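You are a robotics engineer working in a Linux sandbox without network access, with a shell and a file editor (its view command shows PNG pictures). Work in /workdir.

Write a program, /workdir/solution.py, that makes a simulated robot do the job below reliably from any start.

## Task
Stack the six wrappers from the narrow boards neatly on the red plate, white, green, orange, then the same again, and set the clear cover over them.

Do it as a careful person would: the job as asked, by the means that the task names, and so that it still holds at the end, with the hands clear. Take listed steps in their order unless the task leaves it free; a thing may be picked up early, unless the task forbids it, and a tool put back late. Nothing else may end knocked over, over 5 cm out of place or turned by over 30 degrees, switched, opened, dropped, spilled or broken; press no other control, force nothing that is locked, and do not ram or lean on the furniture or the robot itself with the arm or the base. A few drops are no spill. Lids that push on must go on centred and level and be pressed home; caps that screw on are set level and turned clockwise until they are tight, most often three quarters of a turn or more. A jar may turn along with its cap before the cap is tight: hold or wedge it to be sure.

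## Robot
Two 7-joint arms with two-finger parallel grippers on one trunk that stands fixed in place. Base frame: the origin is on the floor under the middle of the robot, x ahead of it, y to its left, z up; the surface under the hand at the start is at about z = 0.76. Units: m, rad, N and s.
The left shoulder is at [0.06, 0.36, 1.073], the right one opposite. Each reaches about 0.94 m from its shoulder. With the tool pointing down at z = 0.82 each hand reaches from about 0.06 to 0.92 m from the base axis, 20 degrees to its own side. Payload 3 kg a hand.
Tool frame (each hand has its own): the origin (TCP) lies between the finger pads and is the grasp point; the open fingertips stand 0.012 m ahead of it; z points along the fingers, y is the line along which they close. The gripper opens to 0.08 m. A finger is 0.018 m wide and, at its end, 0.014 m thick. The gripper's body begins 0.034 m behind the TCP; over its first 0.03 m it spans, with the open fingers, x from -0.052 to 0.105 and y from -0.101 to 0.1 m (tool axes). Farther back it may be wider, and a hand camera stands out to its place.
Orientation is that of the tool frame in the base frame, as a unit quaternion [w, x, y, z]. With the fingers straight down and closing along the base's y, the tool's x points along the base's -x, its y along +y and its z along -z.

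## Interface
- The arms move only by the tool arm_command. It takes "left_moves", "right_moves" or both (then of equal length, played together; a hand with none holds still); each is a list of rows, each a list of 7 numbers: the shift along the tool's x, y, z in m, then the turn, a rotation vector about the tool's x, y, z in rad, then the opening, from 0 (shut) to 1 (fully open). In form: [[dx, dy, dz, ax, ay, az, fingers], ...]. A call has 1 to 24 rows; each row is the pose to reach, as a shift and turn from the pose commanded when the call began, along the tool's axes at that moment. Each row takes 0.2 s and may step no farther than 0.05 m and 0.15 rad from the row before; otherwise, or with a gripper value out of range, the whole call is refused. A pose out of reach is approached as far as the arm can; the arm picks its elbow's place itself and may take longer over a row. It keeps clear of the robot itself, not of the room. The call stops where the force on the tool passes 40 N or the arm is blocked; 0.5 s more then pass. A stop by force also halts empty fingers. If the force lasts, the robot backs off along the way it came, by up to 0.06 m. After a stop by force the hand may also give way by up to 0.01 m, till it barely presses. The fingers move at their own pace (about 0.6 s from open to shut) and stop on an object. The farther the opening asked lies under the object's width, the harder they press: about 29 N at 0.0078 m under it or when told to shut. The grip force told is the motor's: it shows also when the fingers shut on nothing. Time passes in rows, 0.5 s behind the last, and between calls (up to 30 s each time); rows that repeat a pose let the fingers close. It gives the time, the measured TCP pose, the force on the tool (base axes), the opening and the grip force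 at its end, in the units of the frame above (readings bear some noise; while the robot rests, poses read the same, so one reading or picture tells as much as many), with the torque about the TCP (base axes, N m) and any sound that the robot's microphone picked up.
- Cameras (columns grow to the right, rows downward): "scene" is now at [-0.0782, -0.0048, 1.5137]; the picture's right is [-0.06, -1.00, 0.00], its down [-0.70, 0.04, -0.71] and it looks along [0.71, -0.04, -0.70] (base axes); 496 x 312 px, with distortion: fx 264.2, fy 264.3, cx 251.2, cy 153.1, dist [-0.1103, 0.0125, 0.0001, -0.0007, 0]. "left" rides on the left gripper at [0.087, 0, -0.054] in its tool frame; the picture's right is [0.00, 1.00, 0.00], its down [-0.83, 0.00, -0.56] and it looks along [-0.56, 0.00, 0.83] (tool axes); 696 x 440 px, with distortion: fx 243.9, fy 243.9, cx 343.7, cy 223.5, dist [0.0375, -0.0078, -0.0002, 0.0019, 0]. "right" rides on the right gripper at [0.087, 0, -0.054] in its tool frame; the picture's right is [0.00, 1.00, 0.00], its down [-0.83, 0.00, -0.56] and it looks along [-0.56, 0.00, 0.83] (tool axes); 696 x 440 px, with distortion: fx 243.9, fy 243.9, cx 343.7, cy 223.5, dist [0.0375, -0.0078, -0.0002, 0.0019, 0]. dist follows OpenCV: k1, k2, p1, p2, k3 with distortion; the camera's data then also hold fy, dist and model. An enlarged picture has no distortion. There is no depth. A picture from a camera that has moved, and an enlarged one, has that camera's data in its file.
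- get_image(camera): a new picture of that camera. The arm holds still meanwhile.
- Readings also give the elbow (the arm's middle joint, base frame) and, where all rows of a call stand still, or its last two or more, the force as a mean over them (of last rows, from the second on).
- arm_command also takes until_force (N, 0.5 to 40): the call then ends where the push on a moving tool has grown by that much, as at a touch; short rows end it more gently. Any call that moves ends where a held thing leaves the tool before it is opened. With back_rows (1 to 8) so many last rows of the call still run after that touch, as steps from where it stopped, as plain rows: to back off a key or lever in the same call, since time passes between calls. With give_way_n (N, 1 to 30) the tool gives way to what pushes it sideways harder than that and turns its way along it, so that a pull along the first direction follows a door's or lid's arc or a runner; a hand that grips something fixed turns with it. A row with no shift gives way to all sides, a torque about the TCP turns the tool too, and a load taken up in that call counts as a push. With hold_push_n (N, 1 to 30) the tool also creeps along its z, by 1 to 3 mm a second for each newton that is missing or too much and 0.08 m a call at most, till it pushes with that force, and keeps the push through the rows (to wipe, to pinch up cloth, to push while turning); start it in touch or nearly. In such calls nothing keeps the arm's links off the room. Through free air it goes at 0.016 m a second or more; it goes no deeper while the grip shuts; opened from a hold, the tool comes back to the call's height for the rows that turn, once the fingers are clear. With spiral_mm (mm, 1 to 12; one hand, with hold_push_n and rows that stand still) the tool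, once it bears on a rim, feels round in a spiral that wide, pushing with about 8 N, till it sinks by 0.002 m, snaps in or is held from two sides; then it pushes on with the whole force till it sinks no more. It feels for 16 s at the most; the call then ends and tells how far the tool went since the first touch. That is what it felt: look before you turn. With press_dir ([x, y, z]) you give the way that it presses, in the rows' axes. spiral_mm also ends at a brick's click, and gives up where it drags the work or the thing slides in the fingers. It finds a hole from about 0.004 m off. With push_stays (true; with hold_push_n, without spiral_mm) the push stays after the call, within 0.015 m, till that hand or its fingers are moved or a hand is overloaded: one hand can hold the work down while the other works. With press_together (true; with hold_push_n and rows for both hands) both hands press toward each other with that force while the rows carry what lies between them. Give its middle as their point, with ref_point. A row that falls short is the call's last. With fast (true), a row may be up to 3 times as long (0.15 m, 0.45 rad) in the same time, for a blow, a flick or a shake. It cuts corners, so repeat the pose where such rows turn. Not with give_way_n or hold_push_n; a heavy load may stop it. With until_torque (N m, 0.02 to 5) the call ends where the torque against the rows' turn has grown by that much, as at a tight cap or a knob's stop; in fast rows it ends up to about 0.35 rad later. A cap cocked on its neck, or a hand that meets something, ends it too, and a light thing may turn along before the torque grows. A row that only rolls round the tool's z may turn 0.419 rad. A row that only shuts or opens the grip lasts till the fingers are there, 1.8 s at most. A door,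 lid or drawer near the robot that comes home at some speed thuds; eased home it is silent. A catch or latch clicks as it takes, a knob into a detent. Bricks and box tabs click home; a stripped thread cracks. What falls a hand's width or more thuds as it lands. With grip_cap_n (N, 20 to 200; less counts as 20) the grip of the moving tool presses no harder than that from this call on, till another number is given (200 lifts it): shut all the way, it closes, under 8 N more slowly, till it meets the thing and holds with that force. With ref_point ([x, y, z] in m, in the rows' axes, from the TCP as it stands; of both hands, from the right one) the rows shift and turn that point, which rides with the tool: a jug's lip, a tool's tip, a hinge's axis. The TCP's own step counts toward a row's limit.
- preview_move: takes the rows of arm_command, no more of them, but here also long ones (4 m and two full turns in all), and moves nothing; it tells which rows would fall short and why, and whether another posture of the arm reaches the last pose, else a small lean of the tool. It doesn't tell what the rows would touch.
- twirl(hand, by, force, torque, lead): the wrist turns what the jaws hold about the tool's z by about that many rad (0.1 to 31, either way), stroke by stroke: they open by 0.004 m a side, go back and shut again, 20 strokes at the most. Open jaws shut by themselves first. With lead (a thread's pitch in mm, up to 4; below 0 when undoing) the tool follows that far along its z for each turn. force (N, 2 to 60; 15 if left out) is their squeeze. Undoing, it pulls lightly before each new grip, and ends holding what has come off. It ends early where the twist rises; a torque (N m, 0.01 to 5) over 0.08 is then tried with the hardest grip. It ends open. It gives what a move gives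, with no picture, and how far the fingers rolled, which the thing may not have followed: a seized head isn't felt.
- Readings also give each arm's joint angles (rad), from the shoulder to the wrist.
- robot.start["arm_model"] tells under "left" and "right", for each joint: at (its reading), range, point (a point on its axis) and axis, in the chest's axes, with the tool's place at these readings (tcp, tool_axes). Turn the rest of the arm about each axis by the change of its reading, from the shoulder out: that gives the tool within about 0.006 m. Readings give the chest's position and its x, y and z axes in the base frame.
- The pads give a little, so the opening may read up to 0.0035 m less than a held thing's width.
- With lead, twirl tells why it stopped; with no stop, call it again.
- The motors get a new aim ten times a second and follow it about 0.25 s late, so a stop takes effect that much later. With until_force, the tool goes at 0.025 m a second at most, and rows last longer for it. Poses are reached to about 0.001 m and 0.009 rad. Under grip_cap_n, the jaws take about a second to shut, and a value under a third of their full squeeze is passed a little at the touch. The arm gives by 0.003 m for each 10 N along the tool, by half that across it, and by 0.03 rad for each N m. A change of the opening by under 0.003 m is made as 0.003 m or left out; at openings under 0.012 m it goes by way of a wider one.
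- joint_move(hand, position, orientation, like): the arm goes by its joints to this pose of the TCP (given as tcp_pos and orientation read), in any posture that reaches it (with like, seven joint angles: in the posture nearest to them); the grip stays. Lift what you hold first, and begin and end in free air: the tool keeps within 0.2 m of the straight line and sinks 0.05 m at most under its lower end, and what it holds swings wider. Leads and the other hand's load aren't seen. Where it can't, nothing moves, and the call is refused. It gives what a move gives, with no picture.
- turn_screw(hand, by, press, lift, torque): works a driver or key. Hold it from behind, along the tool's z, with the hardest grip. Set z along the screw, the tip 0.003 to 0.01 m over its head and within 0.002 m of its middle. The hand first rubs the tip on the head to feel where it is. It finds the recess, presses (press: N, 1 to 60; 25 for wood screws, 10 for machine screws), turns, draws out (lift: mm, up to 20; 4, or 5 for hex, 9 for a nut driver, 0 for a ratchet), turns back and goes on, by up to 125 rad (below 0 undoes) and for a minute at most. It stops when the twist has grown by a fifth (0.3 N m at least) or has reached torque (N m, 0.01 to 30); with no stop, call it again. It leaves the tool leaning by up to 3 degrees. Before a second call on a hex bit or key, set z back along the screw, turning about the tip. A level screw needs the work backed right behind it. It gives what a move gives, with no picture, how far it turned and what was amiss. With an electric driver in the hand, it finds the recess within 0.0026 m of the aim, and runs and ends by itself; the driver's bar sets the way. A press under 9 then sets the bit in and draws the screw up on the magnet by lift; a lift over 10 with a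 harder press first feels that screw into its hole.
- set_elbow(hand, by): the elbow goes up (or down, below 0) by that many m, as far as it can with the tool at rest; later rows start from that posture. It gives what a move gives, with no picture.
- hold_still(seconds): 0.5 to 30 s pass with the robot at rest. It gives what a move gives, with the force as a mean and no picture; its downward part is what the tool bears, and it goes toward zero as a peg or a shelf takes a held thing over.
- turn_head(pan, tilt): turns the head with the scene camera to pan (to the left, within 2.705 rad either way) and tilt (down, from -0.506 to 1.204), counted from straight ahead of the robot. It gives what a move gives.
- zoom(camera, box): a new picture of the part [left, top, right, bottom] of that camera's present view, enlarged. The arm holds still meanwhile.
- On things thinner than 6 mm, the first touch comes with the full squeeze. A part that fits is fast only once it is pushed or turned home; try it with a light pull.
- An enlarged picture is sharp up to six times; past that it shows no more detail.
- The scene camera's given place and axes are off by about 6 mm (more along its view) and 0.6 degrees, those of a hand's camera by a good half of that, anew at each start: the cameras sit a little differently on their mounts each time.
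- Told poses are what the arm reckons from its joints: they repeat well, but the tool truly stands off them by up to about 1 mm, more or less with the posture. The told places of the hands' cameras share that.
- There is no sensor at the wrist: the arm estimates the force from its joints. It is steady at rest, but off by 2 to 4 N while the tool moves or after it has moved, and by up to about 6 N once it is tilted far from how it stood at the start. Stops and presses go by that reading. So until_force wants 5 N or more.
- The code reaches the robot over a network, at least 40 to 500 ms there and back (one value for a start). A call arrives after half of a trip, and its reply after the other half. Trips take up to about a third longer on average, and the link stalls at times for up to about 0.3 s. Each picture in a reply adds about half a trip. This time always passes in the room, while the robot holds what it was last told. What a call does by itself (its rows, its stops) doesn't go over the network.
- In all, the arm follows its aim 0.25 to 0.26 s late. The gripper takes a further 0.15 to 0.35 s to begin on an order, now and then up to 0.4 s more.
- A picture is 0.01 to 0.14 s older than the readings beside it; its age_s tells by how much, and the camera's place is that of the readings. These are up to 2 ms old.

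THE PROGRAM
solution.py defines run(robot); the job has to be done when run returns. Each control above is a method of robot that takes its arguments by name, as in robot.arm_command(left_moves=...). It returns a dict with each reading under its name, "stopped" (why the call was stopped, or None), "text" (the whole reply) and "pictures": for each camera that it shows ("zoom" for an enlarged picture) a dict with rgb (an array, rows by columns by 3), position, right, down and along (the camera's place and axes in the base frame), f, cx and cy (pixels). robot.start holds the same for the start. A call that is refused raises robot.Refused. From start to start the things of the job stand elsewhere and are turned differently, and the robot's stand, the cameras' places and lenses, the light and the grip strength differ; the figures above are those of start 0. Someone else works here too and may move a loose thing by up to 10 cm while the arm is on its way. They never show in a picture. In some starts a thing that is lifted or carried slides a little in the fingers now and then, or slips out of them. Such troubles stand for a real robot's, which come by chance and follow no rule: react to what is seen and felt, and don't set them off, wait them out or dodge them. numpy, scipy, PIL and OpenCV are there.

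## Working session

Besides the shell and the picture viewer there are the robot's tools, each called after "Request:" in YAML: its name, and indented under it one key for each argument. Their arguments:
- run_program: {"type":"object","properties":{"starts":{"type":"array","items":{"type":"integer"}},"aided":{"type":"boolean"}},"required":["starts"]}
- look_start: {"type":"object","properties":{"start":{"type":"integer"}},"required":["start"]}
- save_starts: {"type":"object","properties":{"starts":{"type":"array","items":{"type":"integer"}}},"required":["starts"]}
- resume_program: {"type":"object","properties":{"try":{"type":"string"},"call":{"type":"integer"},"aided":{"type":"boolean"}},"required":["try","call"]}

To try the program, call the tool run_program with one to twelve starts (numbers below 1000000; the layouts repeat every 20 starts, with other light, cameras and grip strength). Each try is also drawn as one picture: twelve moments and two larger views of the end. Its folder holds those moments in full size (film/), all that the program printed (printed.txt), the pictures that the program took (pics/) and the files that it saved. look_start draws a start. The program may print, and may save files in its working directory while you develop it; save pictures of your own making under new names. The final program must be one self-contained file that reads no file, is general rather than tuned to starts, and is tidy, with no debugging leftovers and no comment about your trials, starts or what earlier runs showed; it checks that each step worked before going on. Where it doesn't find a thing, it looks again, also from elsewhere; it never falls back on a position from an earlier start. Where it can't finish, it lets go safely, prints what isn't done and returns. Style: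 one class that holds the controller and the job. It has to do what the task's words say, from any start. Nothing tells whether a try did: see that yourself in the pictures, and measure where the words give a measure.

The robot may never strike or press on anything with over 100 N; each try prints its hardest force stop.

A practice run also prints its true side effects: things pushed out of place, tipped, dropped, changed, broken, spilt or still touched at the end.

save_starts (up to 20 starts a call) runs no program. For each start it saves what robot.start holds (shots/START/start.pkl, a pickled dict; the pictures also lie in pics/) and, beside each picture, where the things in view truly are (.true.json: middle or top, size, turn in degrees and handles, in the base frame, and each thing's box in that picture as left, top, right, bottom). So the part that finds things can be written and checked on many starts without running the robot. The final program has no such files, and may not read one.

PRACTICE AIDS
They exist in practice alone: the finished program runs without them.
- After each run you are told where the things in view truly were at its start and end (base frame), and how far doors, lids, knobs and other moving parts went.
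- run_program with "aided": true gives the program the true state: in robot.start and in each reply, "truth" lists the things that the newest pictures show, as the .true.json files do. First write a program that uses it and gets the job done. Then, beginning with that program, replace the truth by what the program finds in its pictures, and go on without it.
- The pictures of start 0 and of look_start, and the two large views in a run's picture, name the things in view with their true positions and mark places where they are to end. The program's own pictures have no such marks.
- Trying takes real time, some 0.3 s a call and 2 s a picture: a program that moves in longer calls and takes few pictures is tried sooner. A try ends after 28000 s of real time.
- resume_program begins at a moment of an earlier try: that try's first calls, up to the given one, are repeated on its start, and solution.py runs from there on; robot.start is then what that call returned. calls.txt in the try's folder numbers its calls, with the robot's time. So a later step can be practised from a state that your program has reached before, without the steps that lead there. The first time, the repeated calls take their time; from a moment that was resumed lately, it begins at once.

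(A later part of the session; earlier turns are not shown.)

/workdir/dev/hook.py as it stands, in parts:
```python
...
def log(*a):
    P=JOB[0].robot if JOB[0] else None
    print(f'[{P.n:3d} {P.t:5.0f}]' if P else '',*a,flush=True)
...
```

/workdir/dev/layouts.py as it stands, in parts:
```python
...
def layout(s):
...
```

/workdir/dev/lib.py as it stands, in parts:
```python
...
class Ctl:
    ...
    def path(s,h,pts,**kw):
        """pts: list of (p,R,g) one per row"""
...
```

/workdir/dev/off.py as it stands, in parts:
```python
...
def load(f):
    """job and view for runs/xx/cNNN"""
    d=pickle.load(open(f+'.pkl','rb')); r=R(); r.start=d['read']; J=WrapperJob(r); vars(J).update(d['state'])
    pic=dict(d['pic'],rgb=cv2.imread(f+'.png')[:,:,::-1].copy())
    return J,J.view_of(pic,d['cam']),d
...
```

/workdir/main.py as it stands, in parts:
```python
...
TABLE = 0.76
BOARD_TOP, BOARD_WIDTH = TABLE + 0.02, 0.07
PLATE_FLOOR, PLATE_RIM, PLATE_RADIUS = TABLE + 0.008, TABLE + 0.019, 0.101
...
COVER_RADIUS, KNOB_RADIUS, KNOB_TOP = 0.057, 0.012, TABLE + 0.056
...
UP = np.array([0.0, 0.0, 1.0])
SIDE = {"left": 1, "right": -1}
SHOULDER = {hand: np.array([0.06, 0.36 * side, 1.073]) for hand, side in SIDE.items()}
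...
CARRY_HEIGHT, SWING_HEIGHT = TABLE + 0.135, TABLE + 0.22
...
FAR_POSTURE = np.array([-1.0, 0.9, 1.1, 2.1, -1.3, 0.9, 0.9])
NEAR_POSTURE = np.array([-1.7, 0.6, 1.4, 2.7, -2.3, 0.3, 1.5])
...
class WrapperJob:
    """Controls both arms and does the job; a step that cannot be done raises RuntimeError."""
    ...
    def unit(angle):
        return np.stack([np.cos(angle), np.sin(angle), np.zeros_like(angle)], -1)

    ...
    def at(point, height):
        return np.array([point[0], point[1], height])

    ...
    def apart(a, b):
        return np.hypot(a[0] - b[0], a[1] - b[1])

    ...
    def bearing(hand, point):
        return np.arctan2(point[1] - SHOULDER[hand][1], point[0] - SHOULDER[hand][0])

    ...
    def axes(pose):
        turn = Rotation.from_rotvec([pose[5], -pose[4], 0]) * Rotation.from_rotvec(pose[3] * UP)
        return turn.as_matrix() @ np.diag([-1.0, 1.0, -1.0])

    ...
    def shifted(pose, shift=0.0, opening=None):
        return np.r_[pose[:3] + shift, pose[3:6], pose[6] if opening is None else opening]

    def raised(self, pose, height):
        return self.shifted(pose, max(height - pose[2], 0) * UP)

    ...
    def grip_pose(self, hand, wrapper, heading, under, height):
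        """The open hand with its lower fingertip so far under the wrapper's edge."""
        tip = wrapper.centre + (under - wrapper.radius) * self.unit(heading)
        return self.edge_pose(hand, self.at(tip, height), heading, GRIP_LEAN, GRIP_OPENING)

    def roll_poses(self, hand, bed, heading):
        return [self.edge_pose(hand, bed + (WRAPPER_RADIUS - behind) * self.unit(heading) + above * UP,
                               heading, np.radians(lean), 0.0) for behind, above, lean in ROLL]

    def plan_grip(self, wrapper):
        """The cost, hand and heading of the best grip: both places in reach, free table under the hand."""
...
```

Request:
resume_program:
  try: "032_start316"
  call: 81
  aided: true

```text
start 316: the program ran to its end; ended at 188 s after 35 calls; force stops 0; side effects: none; picture: runs/033_start316/film.png
truly, at the start (base frame, m): white wrapper middle [0.492, 0.142, 0.78], its own corners [[0.525, 0.121, 0.781], [0.513, 0.175, 0.781], [0.459, 0.163, 0.78], [0.47, 0.107, 0.78]], 100% lying open; white wrapper middle [0.649, -0.573, 0.78], its own corners [[0.685, -0.591, 0.781], [0.667, -0.538, 0.781], [0.614, -0.555, 0.78], [0.631, -0.608, 0.78]], 100% lying open; green wrapper middle [0.515, 0.039, 0.78], its own corners [[0.549, 0.018, 0.781], [0.535, 0.072, 0.781], [0.48, 0.062, 0.78], [0.493, 0.006, 0.78]], 100% lying open; green wrapper middle [0.616, -0.473, 0.78], its own corners [[0.651, -0.491, 0.781], [0.635, -0.437, 0.781], [0.582, -0.455, 0.78], [0.598, -0.51, 0.78]], 100% lying open; orange wrapper middle [0.469, 0.244, 0.78], its own corners [[0.503, 0.223, 0.781], [0.491, 0.278, 0.781], [0.436, 0.265, 0.78], [0.447, 0.21, 0.78]], 100% lying open; orange wrapper middle [0.584, -0.373, 0.78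], its own corners [[0.62, -0.391, 0.781], [0.602, -0.338, 0.781], [0.547, -0.355, 0.78], [0.566, -0.409, 0.78]], 100% lying open; clear cover middle [0.771, 0.089, 0.788], turned -109.0 degrees; red plate middle [0.583, -0.152, 0.77], turned -1.0 degrees; narrow board middle [0.505, 0.145, 0.77], turned -78.0 degrees; dumpling middle [0.856, -0.133, 0.772]; dumpling middle [0.872, -0.201, 0.774]; dumpling middle [0.892, -0.123, 0.772]; dumpling middle [0.879, -0.272, 0.774]; dumpling middle [0.906, -0.193, 0.774]; dumpling middle [0.928, -0.127, 0.773]; dumpling middle [0.916, -0.263, 0.772]
truly, at the end (base frame, m): white wrapper middle [0.582, -0.152, 0.769], its own corners [[0.581, -0.192, 0.769], [0.622, -0.153, 0.769], [0.582, -0.112, 0.769], [0.541, -0.151, 0.769]], 100% lying open; white wrapper middle [0.649, -0.573, 0.78], its own corners [[0.685, -0.591, 0.781], [0.667, -0.538, 0.781], [0.614, -0.555, 0.78], [0.631, -0.608, 0.78]], 100% lying open; green wrapper middle [0.515, 0.039, 0.78], its own corners [[0.549, 0.018, 0.781], [0.535, 0.072, 0.781], [0.48, 0.062, 0.78], [0.493, 0.006, 0.78]], 100% lying open; green wrapper middle [0.578, -0.153, 0.77], its own corners [[0.613, -0.169, 0.77], [0.594, -0.117, 0.77], [0.542, -0.137, 0.77], [0.561, -0.191, 0.77]], 100% lying open; orange wrapper middle [0.468, 0.245, 0.78], its own corners [[0.502, 0.223, 0.781], [0.491, 0.279, 0.781], [0.436, 0.267, 0.78], [0.446, 0.211, 0.78]], 100% lying open; orange wrapper middle [0.584, -0.373, 0.78], its own corners [[0.62, -0.391, 0.781], [0.602, -0.338, 0.781], [0.547, -0.355, 0.78], [0.566, -0.409, 0.78]], 100% lying open; clear cover middle [0.771, 0.089, 0.788], turned -109.0 degrees; red plate middle [0.583, -0.152, 0.77], turned -1.0 degrees; narrow board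 middle [0.629, -0.469, 0.77], turned -72.0 degrees; filling paddle middle [0.859, -0.736, 0.851], turned 96.0 degrees; finished dumpling wrapper middle [0.876, -0.484, 0.761], its own corners [[0.905, -0.514, 0.761], [0.903, -0.457, 0.761], [0.845, -0.454, 0.761], [0.847, -0.513, 0.761]], 100% lying open; second roller swivel middle [0.773, -0.875, 0.781], turned to 0.0 degrees (shut 0.0, open 360.0); finished dumpling wrapper middle [0.917, -0.505, 0.761], its own corners [[0.944, -0.534, 0.761], [0.944, -0.472, 0.761], [0.886, -0.479, 0.762], [0.886, -0.533, 0.761]], 100% lying open; dumpling middle [0.891, -0.408, 0.774]
truly, parts that move: second roller swivel turns from 0 (shut) to 360 (open) degrees: 0 at the start, 0 to 0 on the way, 0 at the end
```

```bash
cd /workdir && cut -c1-600 runs/033*/log.txt | grep -v "^$"
```

```text
[  0     0] refused it found no way there; nothing moved
[  0     0]    swing l [0.43, 0.25, 0.9] 0.0s [-1.7, 0.4, 1.9, 2.8, -1.8, 0.5, 0.5]
[  2   142] hover orange left err [-0.2  0.1  0.7] r 41.2 over 16.2 head 12 slant 0.00 sup 65
[  2   142] hover [-1.7, 0.38, 1.88, 2.82, -1.84, 0.54, 0.46] [428.5 246.2 887.9] elbow [ 125.   463.  1375.9]
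[  3   142] PREVIEW direct ['every row is in reach'] every row is in reach
[  4   142] PREVIEW out 0.1 ['every row is in reach'] every row is in reach
[  5   142] PREVIEW on 0.1 ['every row is in reach'] every row is in reach
[  6   142] PREVIEW out 0.2 ['every row is in reach'] every row is in reach
[  7   142] PREVIEW on 0.2 ['every row is in reach'] every row is in reach
[  8   144]   moved [-1.02, 0.43, 1.22, 2.74, -2.11, 0.64, 0.74] [429.  235.2 818.4] elbow [ 207.9  451.9 1349. ]
[  9   147]   moved [-0.93, 0.54, 1.1, 2.69, -2.18, 0.71, 0.73] [442.2 238.5 796.5] elbow [ 236.   471.1 1324.8]
[ 10   150]   moved [-0.93, 0.53, 1.1, 2.7, -2.18, 0.71, 0.74] [438.3 237.3 796.3] elbow [ 235.2  470.  1326. ]
[ 11   152]   moved [-1.03, -0.33, 1.2, 2.76, -1.36, -0.08, 0.26] [462.6 242.7 911.4] elbow [  87.  256. 1381.]
[ 12   152] PREVIEW direct ['every row is in reach'] every row is in reach
[ 13   152] PREVIEW out 0.1 ['every row is in reach'] every row is in reach
[ 14   152] PREVIEW on 0.1 ['every row is in reach'] every row is in reach
[ 15   152] PREVIEW out 0.2 ['every row is in reach'] every row is in reach
[ 16   152] PREVIEW on 0.2 ['every row is in reach'] every row is in reach
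[ 17   154]   moved [-1.45, -0.21, 1.56, 2.62, -1.4, -0.01, 0.22] [511.7 252.3 911.3] elbow [ 134.   284.1 1381.9]
[ 18   155]   moved [-1.89, -0.25, 1.97, 2.53, -1.16, -0.04, -0.04] [560.2 262.7 911. ] elbow [ 167.   279.9 1370.7]
[ 19   156]   moved [-2.26, -0.28, 2.32, 2.43, -0.89, -0.03, -0.32] [608.9 273.  911.7] elbow [ 197.   288.1 1360.1]
[ 20   156]   moved [-2.36, -0.27, 2.57, 2.4, -0.74, 0.02, -0.53] [606.3 201.3 908.6] elbow [ 198.8  285.  1359.1]
[ 21   158]   moved [-2.32, -0.31, 2.68, 2.36, -0.44, 0.02, -0.83] [603.3 129.1 905.3] elbow [ 201.   261.8 1351.2]
[ 22   158]   moved [-2.32, -0.37, 2.82, 2.27, -0.2, 0.04, -1.11] [600.5  56.5 902. ] elbow [ 206.9  240.1 1339.1]
[ 23   160]   moved [-2.22, -0.46, 2.85, 2.14, 0.18, 0.07, -1.49] [597.6 -15.6 899.5] elbow [ 206.   205.  1320.9]
[ 24   160]   moved [-2.12, -0.57, 2.85, 1.97, 0.48, 0.12, -1.82] [595.  -88.9 896.5] elbow [ 203.   168.8 1296. ]
[ 25   162]   moved [-2.08, -0.69, 2.88, 1.78, 0.62, 0.17, -2.03] [ 591.  -161.4  893.2] elbow [ 206.1  141.1 1267.1]
[ 26   163]   moved [-2.06, -0.81, 2.88, 1.71, 0.86, 0.13, -2.22] [ 592.3 -160.6  839.2] elbow [ 212.1  119.1 1233. ]
[ 27   164]   moved [-1.84, -0.76, 2.62, 1.73, 1.0, 0.28, -2.27] [ 591.3 -160.6  892.8] elbow [ 172.9  112.1 1253.3]
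Done: six wrappers are stacked on the plate under the cover.
[ 29   171]   moved [-1.66, -0.26, 2.25, 2.68, 1.16, -0.22, -1.9] [501.3 251.2 894.6] elbow [ 136.2  234.  1364. ]
[ 30   177]   moved [-2.1, -0.35, 2.63, 2.85, 0.34, -0.3, -1.12] [438.8 237.9 803.2] elbow [ 184.   229.  1346.1]
[ 31   179]   moved [-1.0, -0.4, 1.56, 2.77, 0.89, 0.16, -1.62] [469.3 243.6 903.3] elbow [  64.   213.1 1365. ]
[ 32   180]   moved [-0.7, -0.67, 1.17, 2.76, 0.85, 0.5, -1.6] [468.4 243.2 980.3] elbow [ -22.9  192.  1340. ]
[ 33   185]    swing l [0.58, 0.58, 1.02] 4.3s [-1.7, 1.0, 1.6, 2.0, -1.0, 1.4, -0.9]
[ 34   188]   moved [-1.72, 0.98, 1.64, 2.0, -1.0, 1.39, -0.95] [ 580.2  580.3 1020.4] elbow [ 104.   629.2 1253.1]
[ 34   188] end
```

```bash
cd /workdir && cat > dev/sim.py <<'EOF'
import sys,pickle,re; sys.path[:0]=['/workdir','/workdir/dev']
from main import *
np.set_printoptions(precision=2,suppress=True,linewidth=190)
class R: pass
r=R(); r.start=pickle.load(open('/workdir/shots/0/start.pkl','rb')); J=WrapperJob(r); M=r.start['arm_model']
def rot(a,t):
    K=np.array([[0,-a[2],a[1]],[a[2],0,-a[0]],[-a[1],a[0],0]]); return np.eye(3)+np.sin(t)*K+(1-np.cos(t))*K@K
def fkj(h,q):
    m=M[h]; A=np.eye(3); t=np.zeros(3); ax=[]; pt=[]
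    for i in range(7):
        a=np.array(m['axis'][i]); p=np.array(m['point'][i]); ax.append(A@a); pt.append(A@p+t)
        T=rot(a,q[i]-m['at'][i]); t=t+A@(p-T@p); A=A@T
    P=A@m['tcp']+t; ax=np.array(ax); pt=np.array(pt)
    return P+[0,0,1.073],A@np.array(m['tool_axes']).T,np.vstack([np.cross(ax,P-pt).T,ax.T]),pt+[0,0,1.073]
LO,HI=np.array(M['left']['range']).T
def solve(h,q,p,A,W=np.ones(7),null=None,iters=6):
    for k in range(iters):
        P,B,Jc,_=fkj(h,q); e=np.r_[p-P,Rotation.from_matrix(A@B.T).as_rotvec()]
        Jp=(W[:,None]*Jc.T)@np.linalg.inv((Jc*W)@Jc.T+1e-5*np.eye(6)); d=Jp@e
        if null is not None and k==0: d=d+(np.eye(7)-Jp@Jc)@null(q)
        q=np.clip(q+d,LO,HI)
    return q
def follow(h,q,q2,n=10,**k):
    p,A,_,_=fkj(h,q); p2,A2,_,_=fkj(h,q2); w=Rotation.from_matrix(A2@A.T).as_rotvec()
    for s in np.linspace(0,1,n+1)[1:]: q=solve(h,q,p+(p2-p)*s,Rotation.from_rotvec(w*s).as_matrix()@A,**k)
    return q
if __name__=='__main__':
    import glob
    L=[np.array(eval(re.search(r'(?:hover|moved) (\[.*?\])',l)[1])) for l in open(glob.glob('runs/033*/log.txt')[0]) if re.search(r'(hover|moved) \[',l)]
    for a,b in zip(L,L[1:]):
        c=follow('left',a,b); n=np.linalg.svd(fkj('left',b)[2])[2][-1]; n=n*np.sign(n[np.argmax(abs(n))])
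        print(a,'->',b,'minnorm',c,'null %.2f'%((b-c)@n),n)
EOF
python dev/sim.py; python - <<'EOF'
import pickle,numpy as np
s=pickle.load(open('/workdir/shots/0/start.pkl','rb'))['arm_model']['left']
for k,v in s.items(): print(k,np.round(v,3).tolist() if k!='slides' else v)
EOF
```

```text
[-1.7   0.38  1.88  2.82 -1.84  0.54  0.46] -> [-1.02  0.43  1.22  2.74 -2.11  0.64  0.74] minnorm [-1.03  0.44  1.23  2.74 -2.11  0.65  0.73] null -0.02 [-0.51  0.51  0.4   0.07  0.    0.44 -0.34]
[-1.02  0.43  1.22  2.74 -2.11  0.64  0.74] -> [-0.93  0.54  1.1   2.69 -2.18  0.71  0.73] minnorm [-0.93  0.54  1.1   2.69 -2.18  0.71  0.73] null 0.01 [ 0.53 -0.49 -0.41 -0.07  0.01 -0.43  0.36]
[-0.93  0.54  1.1   2.69 -2.18  0.71  0.73] -> [-0.93  0.53  1.1   2.7  -2.18  0.71  0.74] minnorm [-0.93  0.53  1.1   2.7  -2.18  0.71  0.74] null 0.01 [ 0.53 -0.48 -0.41 -0.07  0.01 -0.42  0.35]
[-0.93  0.53  1.1   2.7  -2.18  0.71  0.74] -> [-1.03 -0.33  1.2   2.76 -1.36 -0.08  0.26] minnorm [-1.26 -0.55  1.4   2.64 -1.73 -0.3   0.73] null 0.32 [-0.19 -0.27  0.22  0.14  0.68 -0.25 -0.55]
[-1.03 -0.33  1.2   2.76 -1.36 -0.08  0.26] -> [-1.45 -0.21  1.56  2.62 -1.4  -0.01  0.22] minnorm [-1.45 -0.19  1.57  2.62 -1.43  0.01  0.24] null 0.04 [ 0.11 -0.47 -0.12  0.1   0.63 -0.42 -0.41]
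[-1.45 -0.21  1.56  2.62 -1.4  -0.01  0.22] -> [-1.89 -0.25  1.97  2.53 -1.16 -0.04 -0.04] minnorm [-1.89 -0.25  1.97  2.53 -1.16 -0.04 -0.04] null -0.00 [ 0.41 -0.17 -0.38  0.11  0.61 -0.17 -0.48]
[-1.89 -0.25  1.97  2.53 -1.16 -0.04 -0.04] -> [-2.26 -0.28  2.32  2.43 -0.89 -0.03 -0.32] minnorm [-2.27 -0.28  2.33  2.43 -0.9  -0.03 -0.31] null 0.02 [ 0.41 -0.08 -0.34  0.11  0.64 -0.11 -0.52]
[-2.26 -0.28  2.32  2.43 -0.89 -0.03 -0.32] -> [-2.36 -0.27  2.57  2.4  -0.74  0.02 -0.53] minnorm [-2.38 -0.27  2.59  2.4  -0.76  0.02 -0.51] null 0.04 [ 0.48 -0.06 -0.41  0.08  0.6  -0.1  -0.47]
[-2.36 -0.27  2.57  2.4  -0.74  0.02 -0.53] -> [-2.32 -0.31  2.68  2.36 -0.44  0.02 -0.83] minnorm [-2.45 -0.3   2.78  2.34 -0.63  0.04 -0.68] null 0.30 [ 0.38 -0.04 -0.29  0.06  0.68 -0.06 -0.54]
[-2.32 -0.31  2.68  2.36 -0.44  0.02 -0.83] -> [-2.32 -0.37  2.82  2.27 -0.2   0.04 -1.11] minnorm [-2.4  -0.36  2.86  2.26 -0.35  0.05 -0.99] null 0.21 [ 0.35 -0.03 -0.25  0.03  0.71 -0.03 -0.56]
[-2.32 -0.37  2.82  2.27 -0.2   0.04 -1.11] -> [-2.22 -0.46  2.85  2.14  0.18  0.07 -1.49] minnorm [-2.28 -0.45  2.86  2.14  0.05  0.07 -1.39] null 0.18 [ 0.33 -0.05 -0.25 -0.03  0.71  0.03 -0.56]
[-2.22 -0.46  2.85  2.14  0.18  0.07 -1.49] -> [-2.12 -0.57  2.85  1.97  0.48  0.12 -1.82] minnorm [-2.16 -0.56  2.86  1.98  0.41  0.11 -1.77] null 0.09 [ 0.36 -0.07 -0.32 -0.07  0.7   0.09 -0.52]
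[-2.12 -0.57  2.85  1.97  0.48  0.12 -1.82] -> [-2.08 -0.69  2.88  1.78  0.62  0.17 -2.03] minnorm [-2.07 -0.69  2.86  1.78  0.64  0.17 -2.04] null -0.03 [ 0.37 -0.08 -0.38 -0.08  0.69  0.13 -0.47]
[-2.08 -0.69  2.88  1.78  0.62  0.17 -2.03] -> [-2.06 -0.81  2.88  1.71  0.86  0.13 -2.22] minnorm [-2.05 -0.81  2.86  1.71  0.88  0.13 -2.23] null -0.03 [ 0.35 -0.09 -0.39 -0.1   0.69  0.19 -0.44]
[-2.06 -0.81  2.88  1.71  0.86  0.13 -2.22] -> [-1.84 -0.76  2.62  1.73  1.    0.28 -2.27] minnorm [-1.97 -0.71  2.77  1.76  0.8   0.21 -2.15] null 0.32 [ 0.41 -0.18 -0.51 -0.08  0.61  0.25 -0.32]
[-1.84 -0.76  2.62  1.73  1.    0.28 -2.27] -> [-1.66 -0.26  2.25  2.68  1.16 -0.22 -1.9 ] minnorm [-1.75 -0.25  2.36  2.64  1.31 -0.24 -2.05] null -0.25 [-0.3   0.03  0.36 -0.14  0.62 -0.05 -0.61]
[-1.66 -0.26  2.25  2.68  1.16 -0.22 -1.9 ] -> [-2.1  -0.35  2.63  2.85  0.34 -0.3  -1.12] minnorm [-2.28 -0.34  2.86  2.82  0.64 -0.32 -1.38] null -0.50 [-0.32  0.05  0.46 -0.05  0.63 -0.02 -0.54]
[-2.1  -0.35  2.63  2.85  0.34 -0.3  -1.12] -> [-1.   -0.4   1.56  2.77  0.89  0.16 -1.62] minnorm [-0.97 -0.33  1.49  2.8   0.68  0.11 -1.46] null 0.28 [-0.09 -0.28  0.19 -0.1   0.73  0.22 -0.53]
[-1.   -0.4   1.56  2.77  0.89  0.16 -1.62] -> [-0.7  -0.67  1.17  2.76  0.85  0.5  -1.6 ] minnorm [-0.7  -0.67  1.17  2.76  0.85  0.5  -1.6 ] null -0.01 [-0.3  -0.39  0.33 -0.08  0.61  0.31 -0.41]
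[-0.7  -0.67  1.17  2.76  0.85  0.5  -1.6 ] -> [-1.72  0.98  1.64  2.   -1.    1.39 -0.95] minnorm [-1.56  0.27  1.22  2.07 -0.3   1.   -1.39] null 1.20 [ 0.07  0.63  0.25 -0.06 -0.5   0.47  0.25]
at [0.104, -0.235, 0.089, 2.405, 0.025, 0.971, 0.176]
range [[-2.862, 2.862], [-1.728, 1.728], [-2.862, 2.862], [0.105, 3.037], [-2.862, 2.862], [-0.576, 3.124], [-3.648, 2.077]]
point [[0.06, 0.36, 0.0], [0.06, 0.36, 0.0], [-0.013, 0.368, 0.307], [0.065, 0.352, 0.326], [0.423, 0.286, 0.178], [0.423, 0.286, 0.178], [0.51, 0.271, 0.071]]
axis [[0.0, 0.0, -1.0], [0.104, 0.995, 0.0], [0.232, -0.024, -0.972], [0.189, 0.982, 0.021], [-0.813, 0.145, 0.564], [0.175, 0.984, 0.0], [-0.001, 0.0, 1.0]]
slides [False, False, False, False, False, False, False]
tcp [0.51, 0.271, -0.029]
tool_axes [[-1.0, 0.0, -0.001], [0.0, 1.0, 0.0], [0.001, 0.0, -1.0]]
```

```bash
cd /workdir && cat dev/layouts.py | head -30; cat > dev/sim2.py <<'EOF'
from sim import *
from layouts import *
def nearest(h,goal,like):
    G=J.axes(goal); best=None; rng=np.random.default_rng(0)
    for k in range(4):
        q=np.clip(like+(k>0)*rng.normal(0,0.5,7),LO+.05,HI-.05)
        for it in range(60):
            P,B,Jc,_=fkj(h,q); e=np.r_[goal[:3]-P,Rotation.from_matrix(G@B.T).as_rotvec()]
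            Jp=Jc.T@np.linalg.inv(Jc@Jc.T+1e-4*np.eye(6)); d=Jp@e+(np.eye(7)-np.linalg.pinv(Jc)@Jc)@(0.4*(like-q))*(it<52)
            q=np.clip(q+d*min(1,0.4/np.abs(d).max()),LO,HI)
        if np.linalg.norm(e)<0.002: return q
    return None
def like(h,goal,posture):
    b=J.bearing(h,goal); return posture+SIDE[h]*np.array([-b,0,0,0,0,0,goal[3]-b])
def path(h,q,poses,log):
    for a,b in zip(poses,poses[1:]):
        n=int(max(np.linalg.norm((b-a)[:3])/0.015,np.linalg.norm((b-a)[3:6])/0.06,1))+1
        for s in np.linspace(0,1,n+1)[1:]:
            g=a+(b-a)*s; q=solve(h,q,g[:3],J.axes(g),iters=2); log.append(q)
    return q
def cases(maxd=0.6):
    for s in range(20):
        W,P,C=layout(s); J.plate=P; J.knob=J.at(C,KNOB_TOP)
        for n,p,d in W:
            w=SimpleNamespace(centre=p,radius=0.04,heading=np.arctan2(d[1],d[0])); _,h,hd=J.plan_grip(w)
            over=J.grip_pose(h,w,hd,-0.006,TABLE+0.11)
            if J.apart(over,SHOULDER[h])<maxd: yield s,n,w,h,hd,over,P
def hover(h,over):
    near=max(0.54-J.apart(over,SHOULDER[h]),0)*J.unit(J.bearing(h,over))
    if J.apart(over,SHOULDER[h])<0.45:
        g=J.raised(over,CARRY_HEIGHT); q=nearest(h,g,like(h,g,NEAR_POSTURE)); pre=[g,over]
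    else:
        g=J.raised(J.shifted(over,near),SWING_HEIGHT); q=nearest(h,g,like(h,g,FAR_POSTURE)); pre=[g,J.raised(over,SWING_HEIGHT),over]
    return q,pre
if __name__=='__main__':
    for s,n,w,h,hd,over,P in sorted(cases(0.55),key=lambda c:J.apart(c[5],SHOULDER[c[3]])):
        q,pre=hover(h,over); L=[]
        if q is None: print(s,n,'no ik'); continue
        q=qh=path(h,q,pre,L); grip=J.grip_pose(h,w,hd,0.002,BOARD_TOP); e=J.unit(hd)
        q=qg=path(h,q,[over,grip],L)
        way=[J.shifted(grip,a*e+b*UP) for a,b in ((0,0),(0.006,0.025),(0.02,0.06),(0.025,0.115))]
        q=ql=path(h,q,way,L); bed=J.at(P,PLATE_FLOOR); h2=J.bearing(h,bed); roll=J.roll_poses(h,bed,h2); o2=J.shifted(J.raised(roll[0],CARRY_HEIGHT),-0.02*J.unit(h2))
        q=path(h,q,[way[-1],o2,roll[0],roll[-1]],L); L=np.array(L)
        print('%2d %s %s d%.2f'%(s,n[0],h[0],J.apart(over,SHOULDER[h])),qh,'lift q2 %.2f'%ql[1],'min q2 %.2f margin %.2f'%(L[:,1].min(),np.minimum(L-LO,HI-L).min()),q)
EOF
time python dev/sim2.py
```

```text
import json,pickle,numpy as np
def layout(s):
    T={}
    for c in ['scene','left','right']:
        for t in json.load(open(f'/workdir/shots/{s}/pics/000_{c}.true.json'))['things']:
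            T[(t['name'],tuple(t['centre']))]=t
    W=[(k[0].split()[0],np.array(k[1])) for k in T if 'wrapper' in k[0]]
    W.sort(key=lambda w:-w[1][1])
    out=[]
    for g in (W[:3],W[3:]):
        u=g[2][1]-g[0][1]; u[2]=0; u/=np.linalg.norm(u); d=np.array([-u[1],u[0],0])
        out+=[(n,p,d) for n,p in g]
    get=lambda n:[np.array(k[1]) for k in T if k[0]==n][0]
    return out,get('red plate'),get('clear cover')
14 o l d0.35 [-1.78  0.66  1.84  2.95 -1.94  0.71  0.29] lift q2 0.59 min q2 0.35 margin 0.09 [-0.07  1.06  0.97  1.94 -1.62  0.62 -0.59]
14 o r d0.37 [-2.09  0.59  1.6   2.84 -2.14  0.3  -0.15] lift q2 0.49 min q2 0.49 margin 0.20 [-0.94  0.77  1.07  2.57 -2.04  0.51 -0.14]
 4 o r d0.38 [-2.07  0.57  1.58  2.79 -2.12  0.33 -0.08] lift q2 0.47 min q2 0.47 margin 0.24 [-0.97  0.79  1.05  2.52 -2.    0.51 -0.17]
16 o l d0.39 [-1.56  0.54  1.77  2.82 -1.83  0.72  0.42] lift q2 0.46 min q2 0.34 margin 0.21 [-0.1   1.18  0.98  1.72 -1.54  0.68 -0.73]
 4 o l d0.39 [-1.5   0.54  1.73  2.82 -1.92  0.61  0.3 ] lift q2 0.45 min q2 0.37 margin 0.22 [-0.03  1.14  0.98  1.8  -1.57  0.66 -0.68]
14 g r d0.39 [-2.12  0.51  1.36  2.7  -2.09  0.06 -0.42] lift q2 0.35 min q2 0.35 margin 0.33 [-0.96  0.8   1.08  2.57 -2.04  0.53 -0.15]
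 4 g r d0.40 [-2.16  0.53  1.37  2.69 -2.08  0.12 -0.38] lift q2 0.41 min q2 0.41 margin 0.35 [-0.99  0.82  1.07  2.52 -2.    0.54 -0.19]
14 w l d0.41 [-1.25  0.5   1.73  2.77 -1.75  0.74  0.49] lift q2 0.41 min q2 0.33 margin 0.27 [-0.07  1.07  0.97  1.94 -1.62  0.62 -0.59]
10 o l d0.41 [-1.55  0.53  1.55  2.74 -2.06  0.38  0.05] lift q2 0.44 min q2 0.43 margin 0.30 [-0.14  1.08  1.    1.95 -1.65  0.64 -0.58]
10 g r d0.41 [-2.04  0.54  1.49  2.71 -2.08  0.32 -0.05] lift q2 0.45 min q2 0.44 margin 0.32 [-0.87  0.81  1.05  2.5  -1.99  0.52 -0.19]
10 o r d0.42 [-1.76  0.49  1.56  2.71 -1.99  0.45  0.18] lift q2 0.40 min q2 0.40 margin 0.32 [-0.85  0.79  1.04  2.5  -1.98  0.5  -0.18]
10 w l d0.43 [-1.21  0.47  1.57  2.7  -1.93  0.5   0.26] lift q2 0.39 min q2 0.39 margin 0.33 [-0.13  1.06  0.98  1.95 -1.63  0.62 -0.58]
 0 o l d0.43 [-1.57  0.45  1.59  2.7  -1.86  0.57  0.34] lift q2 0.37 min q2 0.36 margin 0.33 [-0.17  1.23  1.01  1.65 -1.54  0.72 -0.77]
10 w r d0.43 [-2.17  0.57  1.32  2.63 -2.01  0.17 -0.39] lift q2 0.48 min q2 0.47 margin 0.35 [-0.89  0.84  1.07  2.5  -1.99  0.55 -0.21]
 1 o l d0.44 [-1.31  0.47  1.49  2.66 -1.94  0.47  0.21] lift q2 0.42 min q2 0.42 margin 0.38 [-0.03  1.17  1.01  1.79 -1.59  0.69 -0.69]
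 2 o r d0.44 [-1.63  0.38  0.88  2.46 -2.15 -0.2  -0.36] lift q2 0.26 min q2 0.25 margin 0.24 [-0.6   0.61  0.54  2.25 -1.69  0.18 -0.23]
 4 w l d0.44 [-0.97  0.43  1.55  2.65 -1.73  0.67  0.44] lift q2 0.36 min q2 0.36 margin 0.38 [-0.03  1.14  0.99  1.8  -1.58  0.67 -0.68]
14 w r d0.44 [-1.7   0.39  0.81  2.4  -2.27 -0.25 -0.28] lift q2 0.30 min q2 0.25 margin 0.22 [-0.92  0.75  1.05  2.56 -2.04  0.48 -0.12]
 4 w r d0.45 [-2.39  1.05  1.36  2.63 -1.72  0.48 -1.17] lift q2 1.05 min q2 1.03 margin 0.29 [-1.18  1.14  1.2   2.56 -2.05  0.83 -0.36]
16 w l d0.45 [-0.99  0.61  1.53  2.62 -1.71  0.91  0.5 ] lift q2 0.57 min q2 0.57 margin 0.40 [-0.15  1.25  1.06  1.72 -1.61  0.75 -0.73]
17 o r d0.46 [-2.02  1.1   1.35  2.6  -1.6   0.5  -1.39] lift q2 1.10 min q2 1.06 margin 0.40 [-1.17  1.16  1.18  2.37 -1.95  0.8  -0.42]
11 o r d0.47 [-2.    1.01  1.35  2.58 -1.79  0.49 -0.96] lift q2 1.01 min q2 0.99 margin 0.40 [-1.31  1.1   1.18  2.47 -1.99  0.78 -0.36]
11 g r d0.47 [-0.99  0.75  1.48  2.61 -1.9   0.8   0.18] lift q2 0.73 min q2 0.73 margin 0.40 [-1.19  0.91  1.09  2.45 -1.95  0.6  -0.27]
10 g l d0.47 [-0.8   0.7   1.49  2.59 -1.83  0.85  0.3 ] lift q2 0.68 min q2 0.68 margin 0.42 [-0.19  1.15  1.06  1.96 -1.7   0.71 -0.59]
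 7 o l d0.47 [-1.36  0.83  1.45  2.61 -1.96  0.71 -0.05] lift q2 0.82 min q2 0.81 margin 0.40 [-0.16  1.3   1.12  1.74 -1.68  0.81 -0.72]
 2 g r d0.47 [-1.06  0.76  1.47  2.59 -1.9   0.8   0.17] lift q2 0.74 min q2 0.74 margin 0.42 [-1.1   0.98  1.06  2.29 -1.85  0.62 -0.38]
14 g l d0.48 [-0.69  0.6   1.45  2.54 -1.65  0.94  0.53] lift q2 0.56 min q2 0.56 margin 0.49 [-0.13  1.15  1.05  1.94 -1.68  0.7  -0.6 ]
 9 o r d0.48 [-1.76  1.01  1.35  2.55 -1.81  0.49 -0.9 ] lift q2 1.00 min q2 0.98 margin 0.43 [-0.92  1.17  1.15  2.19 -1.86  0.78 -0.49]
 1 w l d0.48 [-0.96  0.73  1.46  2.57 -1.85  0.83  0.24] lift q2 0.71 min q2 0.71 margin 0.44 [-0.09  1.25  1.09  1.79 -1.66  0.77 -0.69]
 0 w l d0.48 [-1.11  0.67  1.45  2.54 -1.77  0.89  0.38] lift q2 0.65 min q2 0.65 margin 0.43 [-0.22  1.3   1.09  1.65 -1.61  0.79 -0.77]
16 o r d0.49 [-1.7   1.    1.34  2.53 -1.82  0.5  -0.84] lift q2 0.99 min q2 0.96 margin 0.45 [-0.94  1.13  1.15  2.3  -1.91  0.77 -0.43]
 5 o l d0.49 [-1.31  0.84  1.42  2.55 -1.94  0.72 -0.05] lift q2 0.83 min q2 0.81 margin 0.39 [-0.16  1.34  1.13  1.65 -1.65  0.83 -0.77]
 0 g r d0.49 [-1.63  0.88  1.4   2.54 -1.95  0.67 -0.2 ] lift q2 0.87 min q2 0.84 margin 0.46 [-0.75  1.18  1.12  2.08 -1.8   0.76 -0.54]
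18 w r d0.50 [-1.82  0.88  1.4   2.53 -1.95  0.68 -0.18] lift q2 0.86 min q2 0.84 margin 0.47 [-0.75  1.18  1.13  2.1  -1.81  0.77 -0.53]
 0 w r d0.50 [-1.87  0.94  1.36  2.51 -1.92  0.58 -0.49] lift q2 0.93 min q2 0.89 margin 0.48 [-0.77  1.21  1.14  2.08 -1.81  0.79 -0.55]
 7 o r d0.50 [-1.56  0.89  1.39  2.52 -1.95  0.66 -0.23] lift q2 0.88 min q2 0.85 margin 0.48 [-0.97  1.06  1.13  2.37 -1.92  0.72 -0.38]
 7 w l d0.50 [-1.    0.78  1.42  2.52 -1.88  0.8   0.14] lift q2 0.76 min q2 0.75 margin 0.45 [-0.15  1.28  1.1   1.74 -1.66  0.79 -0.72]
 7 g r d0.50 [-1.79  0.95  1.35  2.5  -1.91  0.57 -0.52] lift q2 0.94 min q2 0.90 margin 0.49 [-0.99  1.1   1.15  2.37 -1.94  0.75 -0.39]
 4 g r d0.50 [-0.53  0.64  1.38  2.45 -1.66  0.96  0.49] lift q2 0.62 min q2 0.61 margin 0.51 [-0.99  0.82  1.06  2.52 -2.    0.53 -0.19]
 2 g r d0.51 [-2.21  1.14  1.33  2.46 -1.5   0.53 -1.52] lift q2 1.14 min q2 1.06 margin 0.48 [-1.22  1.17  1.17  2.31 -1.92  0.81 -0.45]
18 o l d0.51 [-1.35  0.87  1.38  2.49 -1.93  0.7  -0.15] lift q2 0.87 min q2 0.83 margin 0.41 [-0.28  1.32  1.13  1.72 -1.68  0.82 -0.73]
 0 o r d0.51 [-1.32  0.82  1.39  2.48 -1.91  0.76  0.02] lift q2 0.82 min q2 0.79 margin 0.53 [-0.74  1.14  1.1   2.08 -1.78  0.73 -0.53]
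18 g r d0.52 [-1.5   0.82  1.38  2.47 -1.9   0.77  0.03] lift q2 0.81 min q2 0.78 margin 0.54 [-0.74  1.15  1.11  2.1  -1.8   0.74 -0.52]
11 w r d0.52 [-0.58  0.73  1.37  2.44 -1.78  0.89  0.3 ] lift q2 0.72 min q2 0.68 margin 0.54 [-1.15  0.85  1.05  2.44 -1.94  0.55 -0.24]
11 g r d0.52 [-2.05  1.11  1.31  2.42 -1.56  0.51 -1.35] lift q2 1.11 min q2 1.03 margin 0.50 [-1.31  1.11  1.18  2.47 -2.    0.79 -0.37]
 5 w l d0.52 [-0.96  0.8   1.37  2.45 -1.86  0.82  0.12] lift q2 0.79 min q2 0.75 margin 0.41 [-0.15  1.32  1.1   1.65 -1.63  0.81 -0.77]
 2 w r d0.52 [-0.65  0.74  1.36  2.43 -1.78  0.89  0.29] lift q2 0.73 min q2 0.69 margin 0.59 [-1.06  0.92  1.02  2.28 -1.83  0.57 -0.36]
 1 g r d0.52 [-1.7   0.92  1.35  2.44 -1.92  0.65 -0.31] lift q2 0.91 min q2 0.86 margin 0.49 [-1.13  1.01  1.16  2.54 -2.02  0.72 -0.3 ]
 9 g r d0.53 [-1.82  1.1   1.3   2.4  -1.58  0.5  -1.29] lift q2 1.10 min q2 1.05 margin 0.50 [-0.93  1.18  1.15  2.19 -1.86  0.79 -0.49]
 7 w r d0.53 [-1.93  1.02  1.3   2.4  -1.77  0.51 -0.87] lift q2 1.02 min q2 0.97 margin 0.55 [-1.01  1.13  1.17  2.37 -1.94  0.78 -0.41]
16 g l d0.53 [-0.52  0.67  1.3   2.35 -1.6   1.01  0.52] lift q2 0.64 min q2 0.60 margin 0.49 [-0.14  1.24  1.05  1.72 -1.61  0.75 -0.73]
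17 g r d0.53 [-1.99  1.2   1.33  2.37 -1.39  0.59 -1.71] lift q2 1.19 min q2 1.05 margin 0.44 [-1.16  1.13  1.17  2.37 -1.94  0.78 -0.41]
 1 w r d0.53 [-1.91  0.97  1.31  2.4  -1.86  0.56 -0.6 ] lift q2 0.97 min q2 0.92 margin 0.46 [-1.14  1.05  1.17  2.55 -2.03  0.75 -0.32]
18 w l d0.53 [-1.04  0.83  1.35  2.42 -1.88  0.79  0.03] lift q2 0.83 min q2 0.78 margin 0.43 [-0.27  1.29  1.11  1.72 -1.66  0.8  -0.73]
16 g r d0.53 [-1.77  1.09  1.3   2.39 -1.61  0.5  -1.23] lift q2 1.09 min q2 1.04 margin 0.51 [-0.95  1.15  1.16  2.3  -1.91  0.78 -0.44]
 1 o r d0.53 [-1.49  0.93  1.33  2.41 -1.9   0.64 -0.34] lift q2 0.93 min q2 0.87 margin 0.49 [-1.12  1.    1.16  2.54 -2.02  0.71 -0.29]
 1 g l d0.54 [-0.54  0.73  1.33  2.38 -1.74  0.92  0.33] lift q2 0.72 min q2 0.68 margin 0.50 [-0.08  1.23  1.07  1.79 -1.65  0.75 -0.69]
 7 g l d0.55 [-0.62  0.75  1.31  2.35 -1.77  0.88  0.25] lift q2 0.75 min q2 0.68 margin 0.48 [-0.13  1.25  1.07  1.74 -1.63  0.76 -0.72]
real	0m3.680s
user	0m3.618s
sys	0m0.133s
```

```bash
cd /workdir && cat > dev/t2.py <<'EOF'
from sim2 import *
import glob
def seeded(h,goal,q,lam=1e-3,step=0.3):
    G=J.axes(goal); q=np.clip(q,LO,HI)
    for it in range(80):
        P,B,Jc,_=fkj(h,q); e=np.r_[goal[:3]-P,Rotation.from_matrix(G@B.T).as_rotvec()]
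        if np.linalg.norm(e)<1e-4: break
        d=Jc.T@np.linalg.solve(Jc@Jc.T+lam*np.eye(6),e); q=np.clip(q+d*min(1,step/np.abs(d).max()),LO,HI)
    return q if np.linalg.norm(e)<0.002 else None
if __name__=='__main__':
  real={}
  for f in sorted(glob.glob('runs/02[129]_*/log.txt')+glob.glob('runs/03[12]_*/log.txt')):
    s=int(re.search(r'start(\d+)',f)[1])%20
    for m in re.finditer(r'swing (.) (\[.*?, 0.9\]) ([\d.]+)s (\[.*?\])',open(f).read()):
        real.setdefault((s,m[1]),[]).append((np.array(eval(m[2])),np.array(eval(m[4])),m[3]))
  for s,n,w,h,hd,over,P in sorted(cases(0.45),key=lambda c:J.apart(c[5],SHOULDER[c[3]])):
    g=J.raised(over,CARRY_HEIGHT); l=like(h,g,NEAR_POSTURE)
    print(s,n[0],h[0],'like',l,'near',nearest(h,g,l),'seed',seeded(h,g,l))
    for p,q,t in real.get((s,h[0]),[]):
        if J.apart(p,g)<0.02: print(' '*58,'real',q,t)
EOF
python dev/t2.py
```

```text
14 o l like [-1.41  0.6   1.4   2.7  -2.3   0.3   0.34] near [-1.82  0.68  1.88  2.96 -1.91  0.71  0.25] seed [-1.97  0.47  2.06  2.93 -1.89  0.51  0.35]
                                                           real [-1.3  0.4  1.6  2.4 -1.4  0.5 -0.1] 0.0
                                                           real [-1.3  0.4  1.6  2.4 -1.3  0.5 -0.1] 0.0
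                                                           real [-1.3  0.4  1.6  2.4 -1.3  0.5 -0.1] 0.0
14 o r like [-1.76  0.6   1.4   2.7  -2.3   0.3  -0.19] near [-2.13  0.57  1.65  2.84 -2.1   0.28 -0.18] seed [-2.13  0.51  1.67  2.83 -2.14  0.23 -0.1 ]
                                                           real [-2.1  0.5  1.7  2.8 -2.1  0.2 -0.1] 1.9
                                                           real [-2.2  0.5  1.7  2.8 -2.1  0.3 -0.1] 1.8
                                                           real [-2.1  0.5  1.6  2.8 -2.2  0.2 -0.1] 1.9
                                                           real [-2.2  0.5  1.7  2.8 -2.1  0.2 -0.1] 1.9
4 o r like [-1.83  0.6   1.4   2.7  -2.3   0.3  -0.14] near [-2.11  0.55  1.63  2.8  -2.08  0.31 -0.1 ] seed [-2.11  0.5   1.64  2.79 -2.1   0.26 -0.04]
                                                           real [-2.1  0.4  1.7  2.8 -2.1  0.2  0.1] 1.7
                                                           real [-2.2  0.5  1.7  2.8 -2.1  0.3  0. ] 1.8
16 o l like [-1.38  0.6   1.4   2.7  -2.3   0.3   0.47] near [-1.59  0.56  1.81  2.83 -1.8   0.73  0.39] seed [-1.73  0.35  1.96  2.81 -1.76  0.53  0.44]
                                                           real [-1.7  0.4  1.9  2.8 -1.8  0.6  0.4] 1.6
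                                                           real [-1.8  0.4  1.9  2.8 -1.8  0.6  0.4] 1.5
                                                           real [-1.8  0.4  1.9  2.8 -1.8  0.6  0.4] 1.6
4 o l like [-1.29  0.6   1.4   2.7  -2.3   0.3   0.32] near [-1.54  0.56  1.77  2.82 -1.89  0.62  0.27] seed [-1.62  0.38  1.87  2.8  -1.88  0.46  0.35]
                                                           real [-1.6  0.4  1.8  2.8 -1.9  0.5  0.3] 2.6
                                                           real [-1.6  0.4  1.8  2.8 -1.9  0.5  0.3] 1.8
14 g r like [-2.03  0.6   1.4   2.7  -2.3   0.3  -0.46] near [-2.15  0.46  1.39  2.7  -2.07  0.03 -0.43] seed [-2.16  0.49  1.4   2.71 -2.03  0.05 -0.48]
                                                           real [-2.2  0.5  1.4  2.7 -2.   0.  -0.5] 1.9
                                                           real [-2.2  0.5  1.4  2.7 -2.   0.1 -0.4] 1.8
                                                           real [-2.2  0.5  1.4  2.7 -2.   0.1 -0.4] 1.9
                                                           real [-2.2  0.5  1.4  2.7 -2.   0.  -0.5] 1.8
4 g r like [-2.09  0.6   1.4   2.7  -2.3   0.3  -0.4 ] near [-2.18  0.49  1.4   2.69 -2.04  0.09 -0.38] seed [-2.19  0.51  1.4   2.69 -2.03  0.1  -0.41]
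                                                           real [-2.2  0.5  1.4  2.7 -2.1  0.1 -0.3] 1.8
                                                           real [-2.2  0.5  1.4  2.7 -2.1  0.1 -0.3] 2.0
14 w l like [-1.17  0.6   1.4   2.7  -2.3   0.3   0.58] near [-1.29  0.51  1.77  2.77 -1.73  0.76  0.46] seed [-1.43  0.3   1.91  2.77 -1.66  0.56  0.49]
                                                           real [-1.4  0.3  1.8  2.8 -1.7  0.6  0.5] 1.4
                                                           real [-1.4  0.3  1.8  2.8 -1.7  0.6  0.5] 1.4
                                                           real [-1.3  0.3  1.9  2.8 -1.7  0.6  0.5] 1.5
                                                           real [-1.5  0.4  1.9  2.8 -1.7  0.6  0.5] 1.6
                                                           real [-1.4  0.4  1.9  2.8 -1.7  0.6  0.5] 1.2
10 o l like [-1.42  0.6   1.4   2.7  -2.3   0.3  -0.01] near [-1.6   0.51  1.6   2.74 -2.02  0.36  0.03] seed [-1.59  0.46  1.6   2.74 -2.04  0.32  0.07]
                                                           real [-1.6  0.4  1.6  2.7 -2.1  0.3  0.2] 2.4
                                                           real [-1.6  0.4  1.6  2.7 -2.1  0.2  0.1] 1.8
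10 g r like [-1.95  0.6   1.4   2.7  -2.3   0.3  -0.11] near [-2.08  0.52  1.53  2.72 -2.04  0.3  -0.07] seed [-2.07  0.49  1.53  2.71 -2.05  0.28 -0.04]
                                                           real [-2.1  0.4  1.5  2.7 -2.1  0.2  0. ] 1.9
                                                           real [-2.1  0.4  1.5  2.7 -2.1  0.2  0. ] 1.8
10 o r like [-1.7   0.6   1.4   2.7  -2.3   0.3   0.14] near [-1.81  0.48  1.61  2.72 -1.95  0.44  0.16] seed [-1.81  0.41  1.61  2.71 -1.96  0.38  0.2 ]
                                                           real [-1.8  0.3  1.6  2.7 -2.   0.3  0.3] 1.8
                                                           real [-1.8  0.6  1.6  2.8 -1.9  0.6  0.1] 1.6
10 w l like [-1.18  0.6   1.4   2.7  -2.3   0.3   0.23] near [-1.25  0.46  1.61  2.71 -1.9   0.49  0.23] seed [-1.26  0.37  1.62  2.7  -1.9   0.41  0.28]
                                                           real [-1.2  0.7  1.6  2.7 -1.9  0.7  0.2] 1.7
                                                           real [-1.3  0.4  1.6  2.7 -1.9  0.4  0.3] 1.5
0 o l like [-1.55  0.6   1.4   2.7  -2.3   0.3   0.36] near [-1.61  0.46  1.64  2.71 -1.83  0.57  0.31] seed [-1.64  0.31  1.67  2.7  -1.81  0.44  0.36]
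                                                           real [-1.6  0.3  1.7  2.7 -1.8  0.5  0.4] 1.4
                                                           real [-1.7  0.3  1.7  2.7 -1.8  0.5  0.4] 1.4
10 w r like [-2.19  0.6   1.4   2.7  -2.3   0.3  -0.36] near [-2.19  0.53  1.35  2.64 -1.97  0.14 -0.41] seed [-2.18  0.51  1.34  2.63 -1.98  0.13 -0.39]
                                                           real [-2.1  0.4  1.3  2.6 -2.1  0.1 -0.2] 2.7
                                                           real [-2.2  0.5  1.3  2.6 -2.   0.1 -0.4] 2.6
1 o l like [-1.35  0.6   1.4   2.7  -2.3   0.3   0.19] near [-1.35  0.46  1.53  2.66 -1.91  0.46  0.18] seed [-1.34  0.39  1.52  2.66 -1.91  0.4   0.22]
                                                           real [-1.4  0.4  1.5  2.7 -1.9  0.4  0.2] 2.2
                                                           real [-1.4  0.4  1.5  2.7 -1.9  0.4  0.2] 2.2
2 o r like [-2.1   0.6   1.4   2.7  -2.3   0.3  -0.61] near [-1.61  0.34  0.87  2.46 -2.14 -0.23 -0.35] seed [-1.51  0.28  0.73  2.55 -1.76 -0.27 -0.73]
                                                           real [-1.6  0.3  0.9  2.4 -2.2 -0.2 -0.3] 2.8
4 w l like [-1.07  0.6   1.4   2.7  -2.3   0.3   0.54] near [-1.01  0.43  1.6   2.66 -1.71  0.67  0.42] seed [-1.03  0.22  1.6   2.65 -1.64  0.48  0.45]
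                                                           real [-1.1  0.2  1.6  2.7 -1.7  0.5  0.4] 1.3
                                                           real [-1.   0.2  1.6  2.7 -1.7  0.5  0.4] 1.3
14 w r like [-2.25  0.6   1.4   2.7  -2.3   0.3  -0.68] near [-1.69  0.36  0.8   2.4  -2.27 -0.28 -0.26] seed [-1.5   0.29  0.57  2.48 -1.91 -0.34 -0.62]
                                                           real [-2.3  0.8  1.3  2.7 -1.6  0.3 -1.3] 2.2
                                                           real [-2.3  0.9  1.3  2.7 -1.6  0.3 -1.2] 2.0
                                                           real [-2.3  0.8  1.3  2.6 -1.6  0.3 -1.2] 2.1
                                                           real [-2.3  0.8  1.3  2.7 -1.5  0.3 -1.3] 1.8
```

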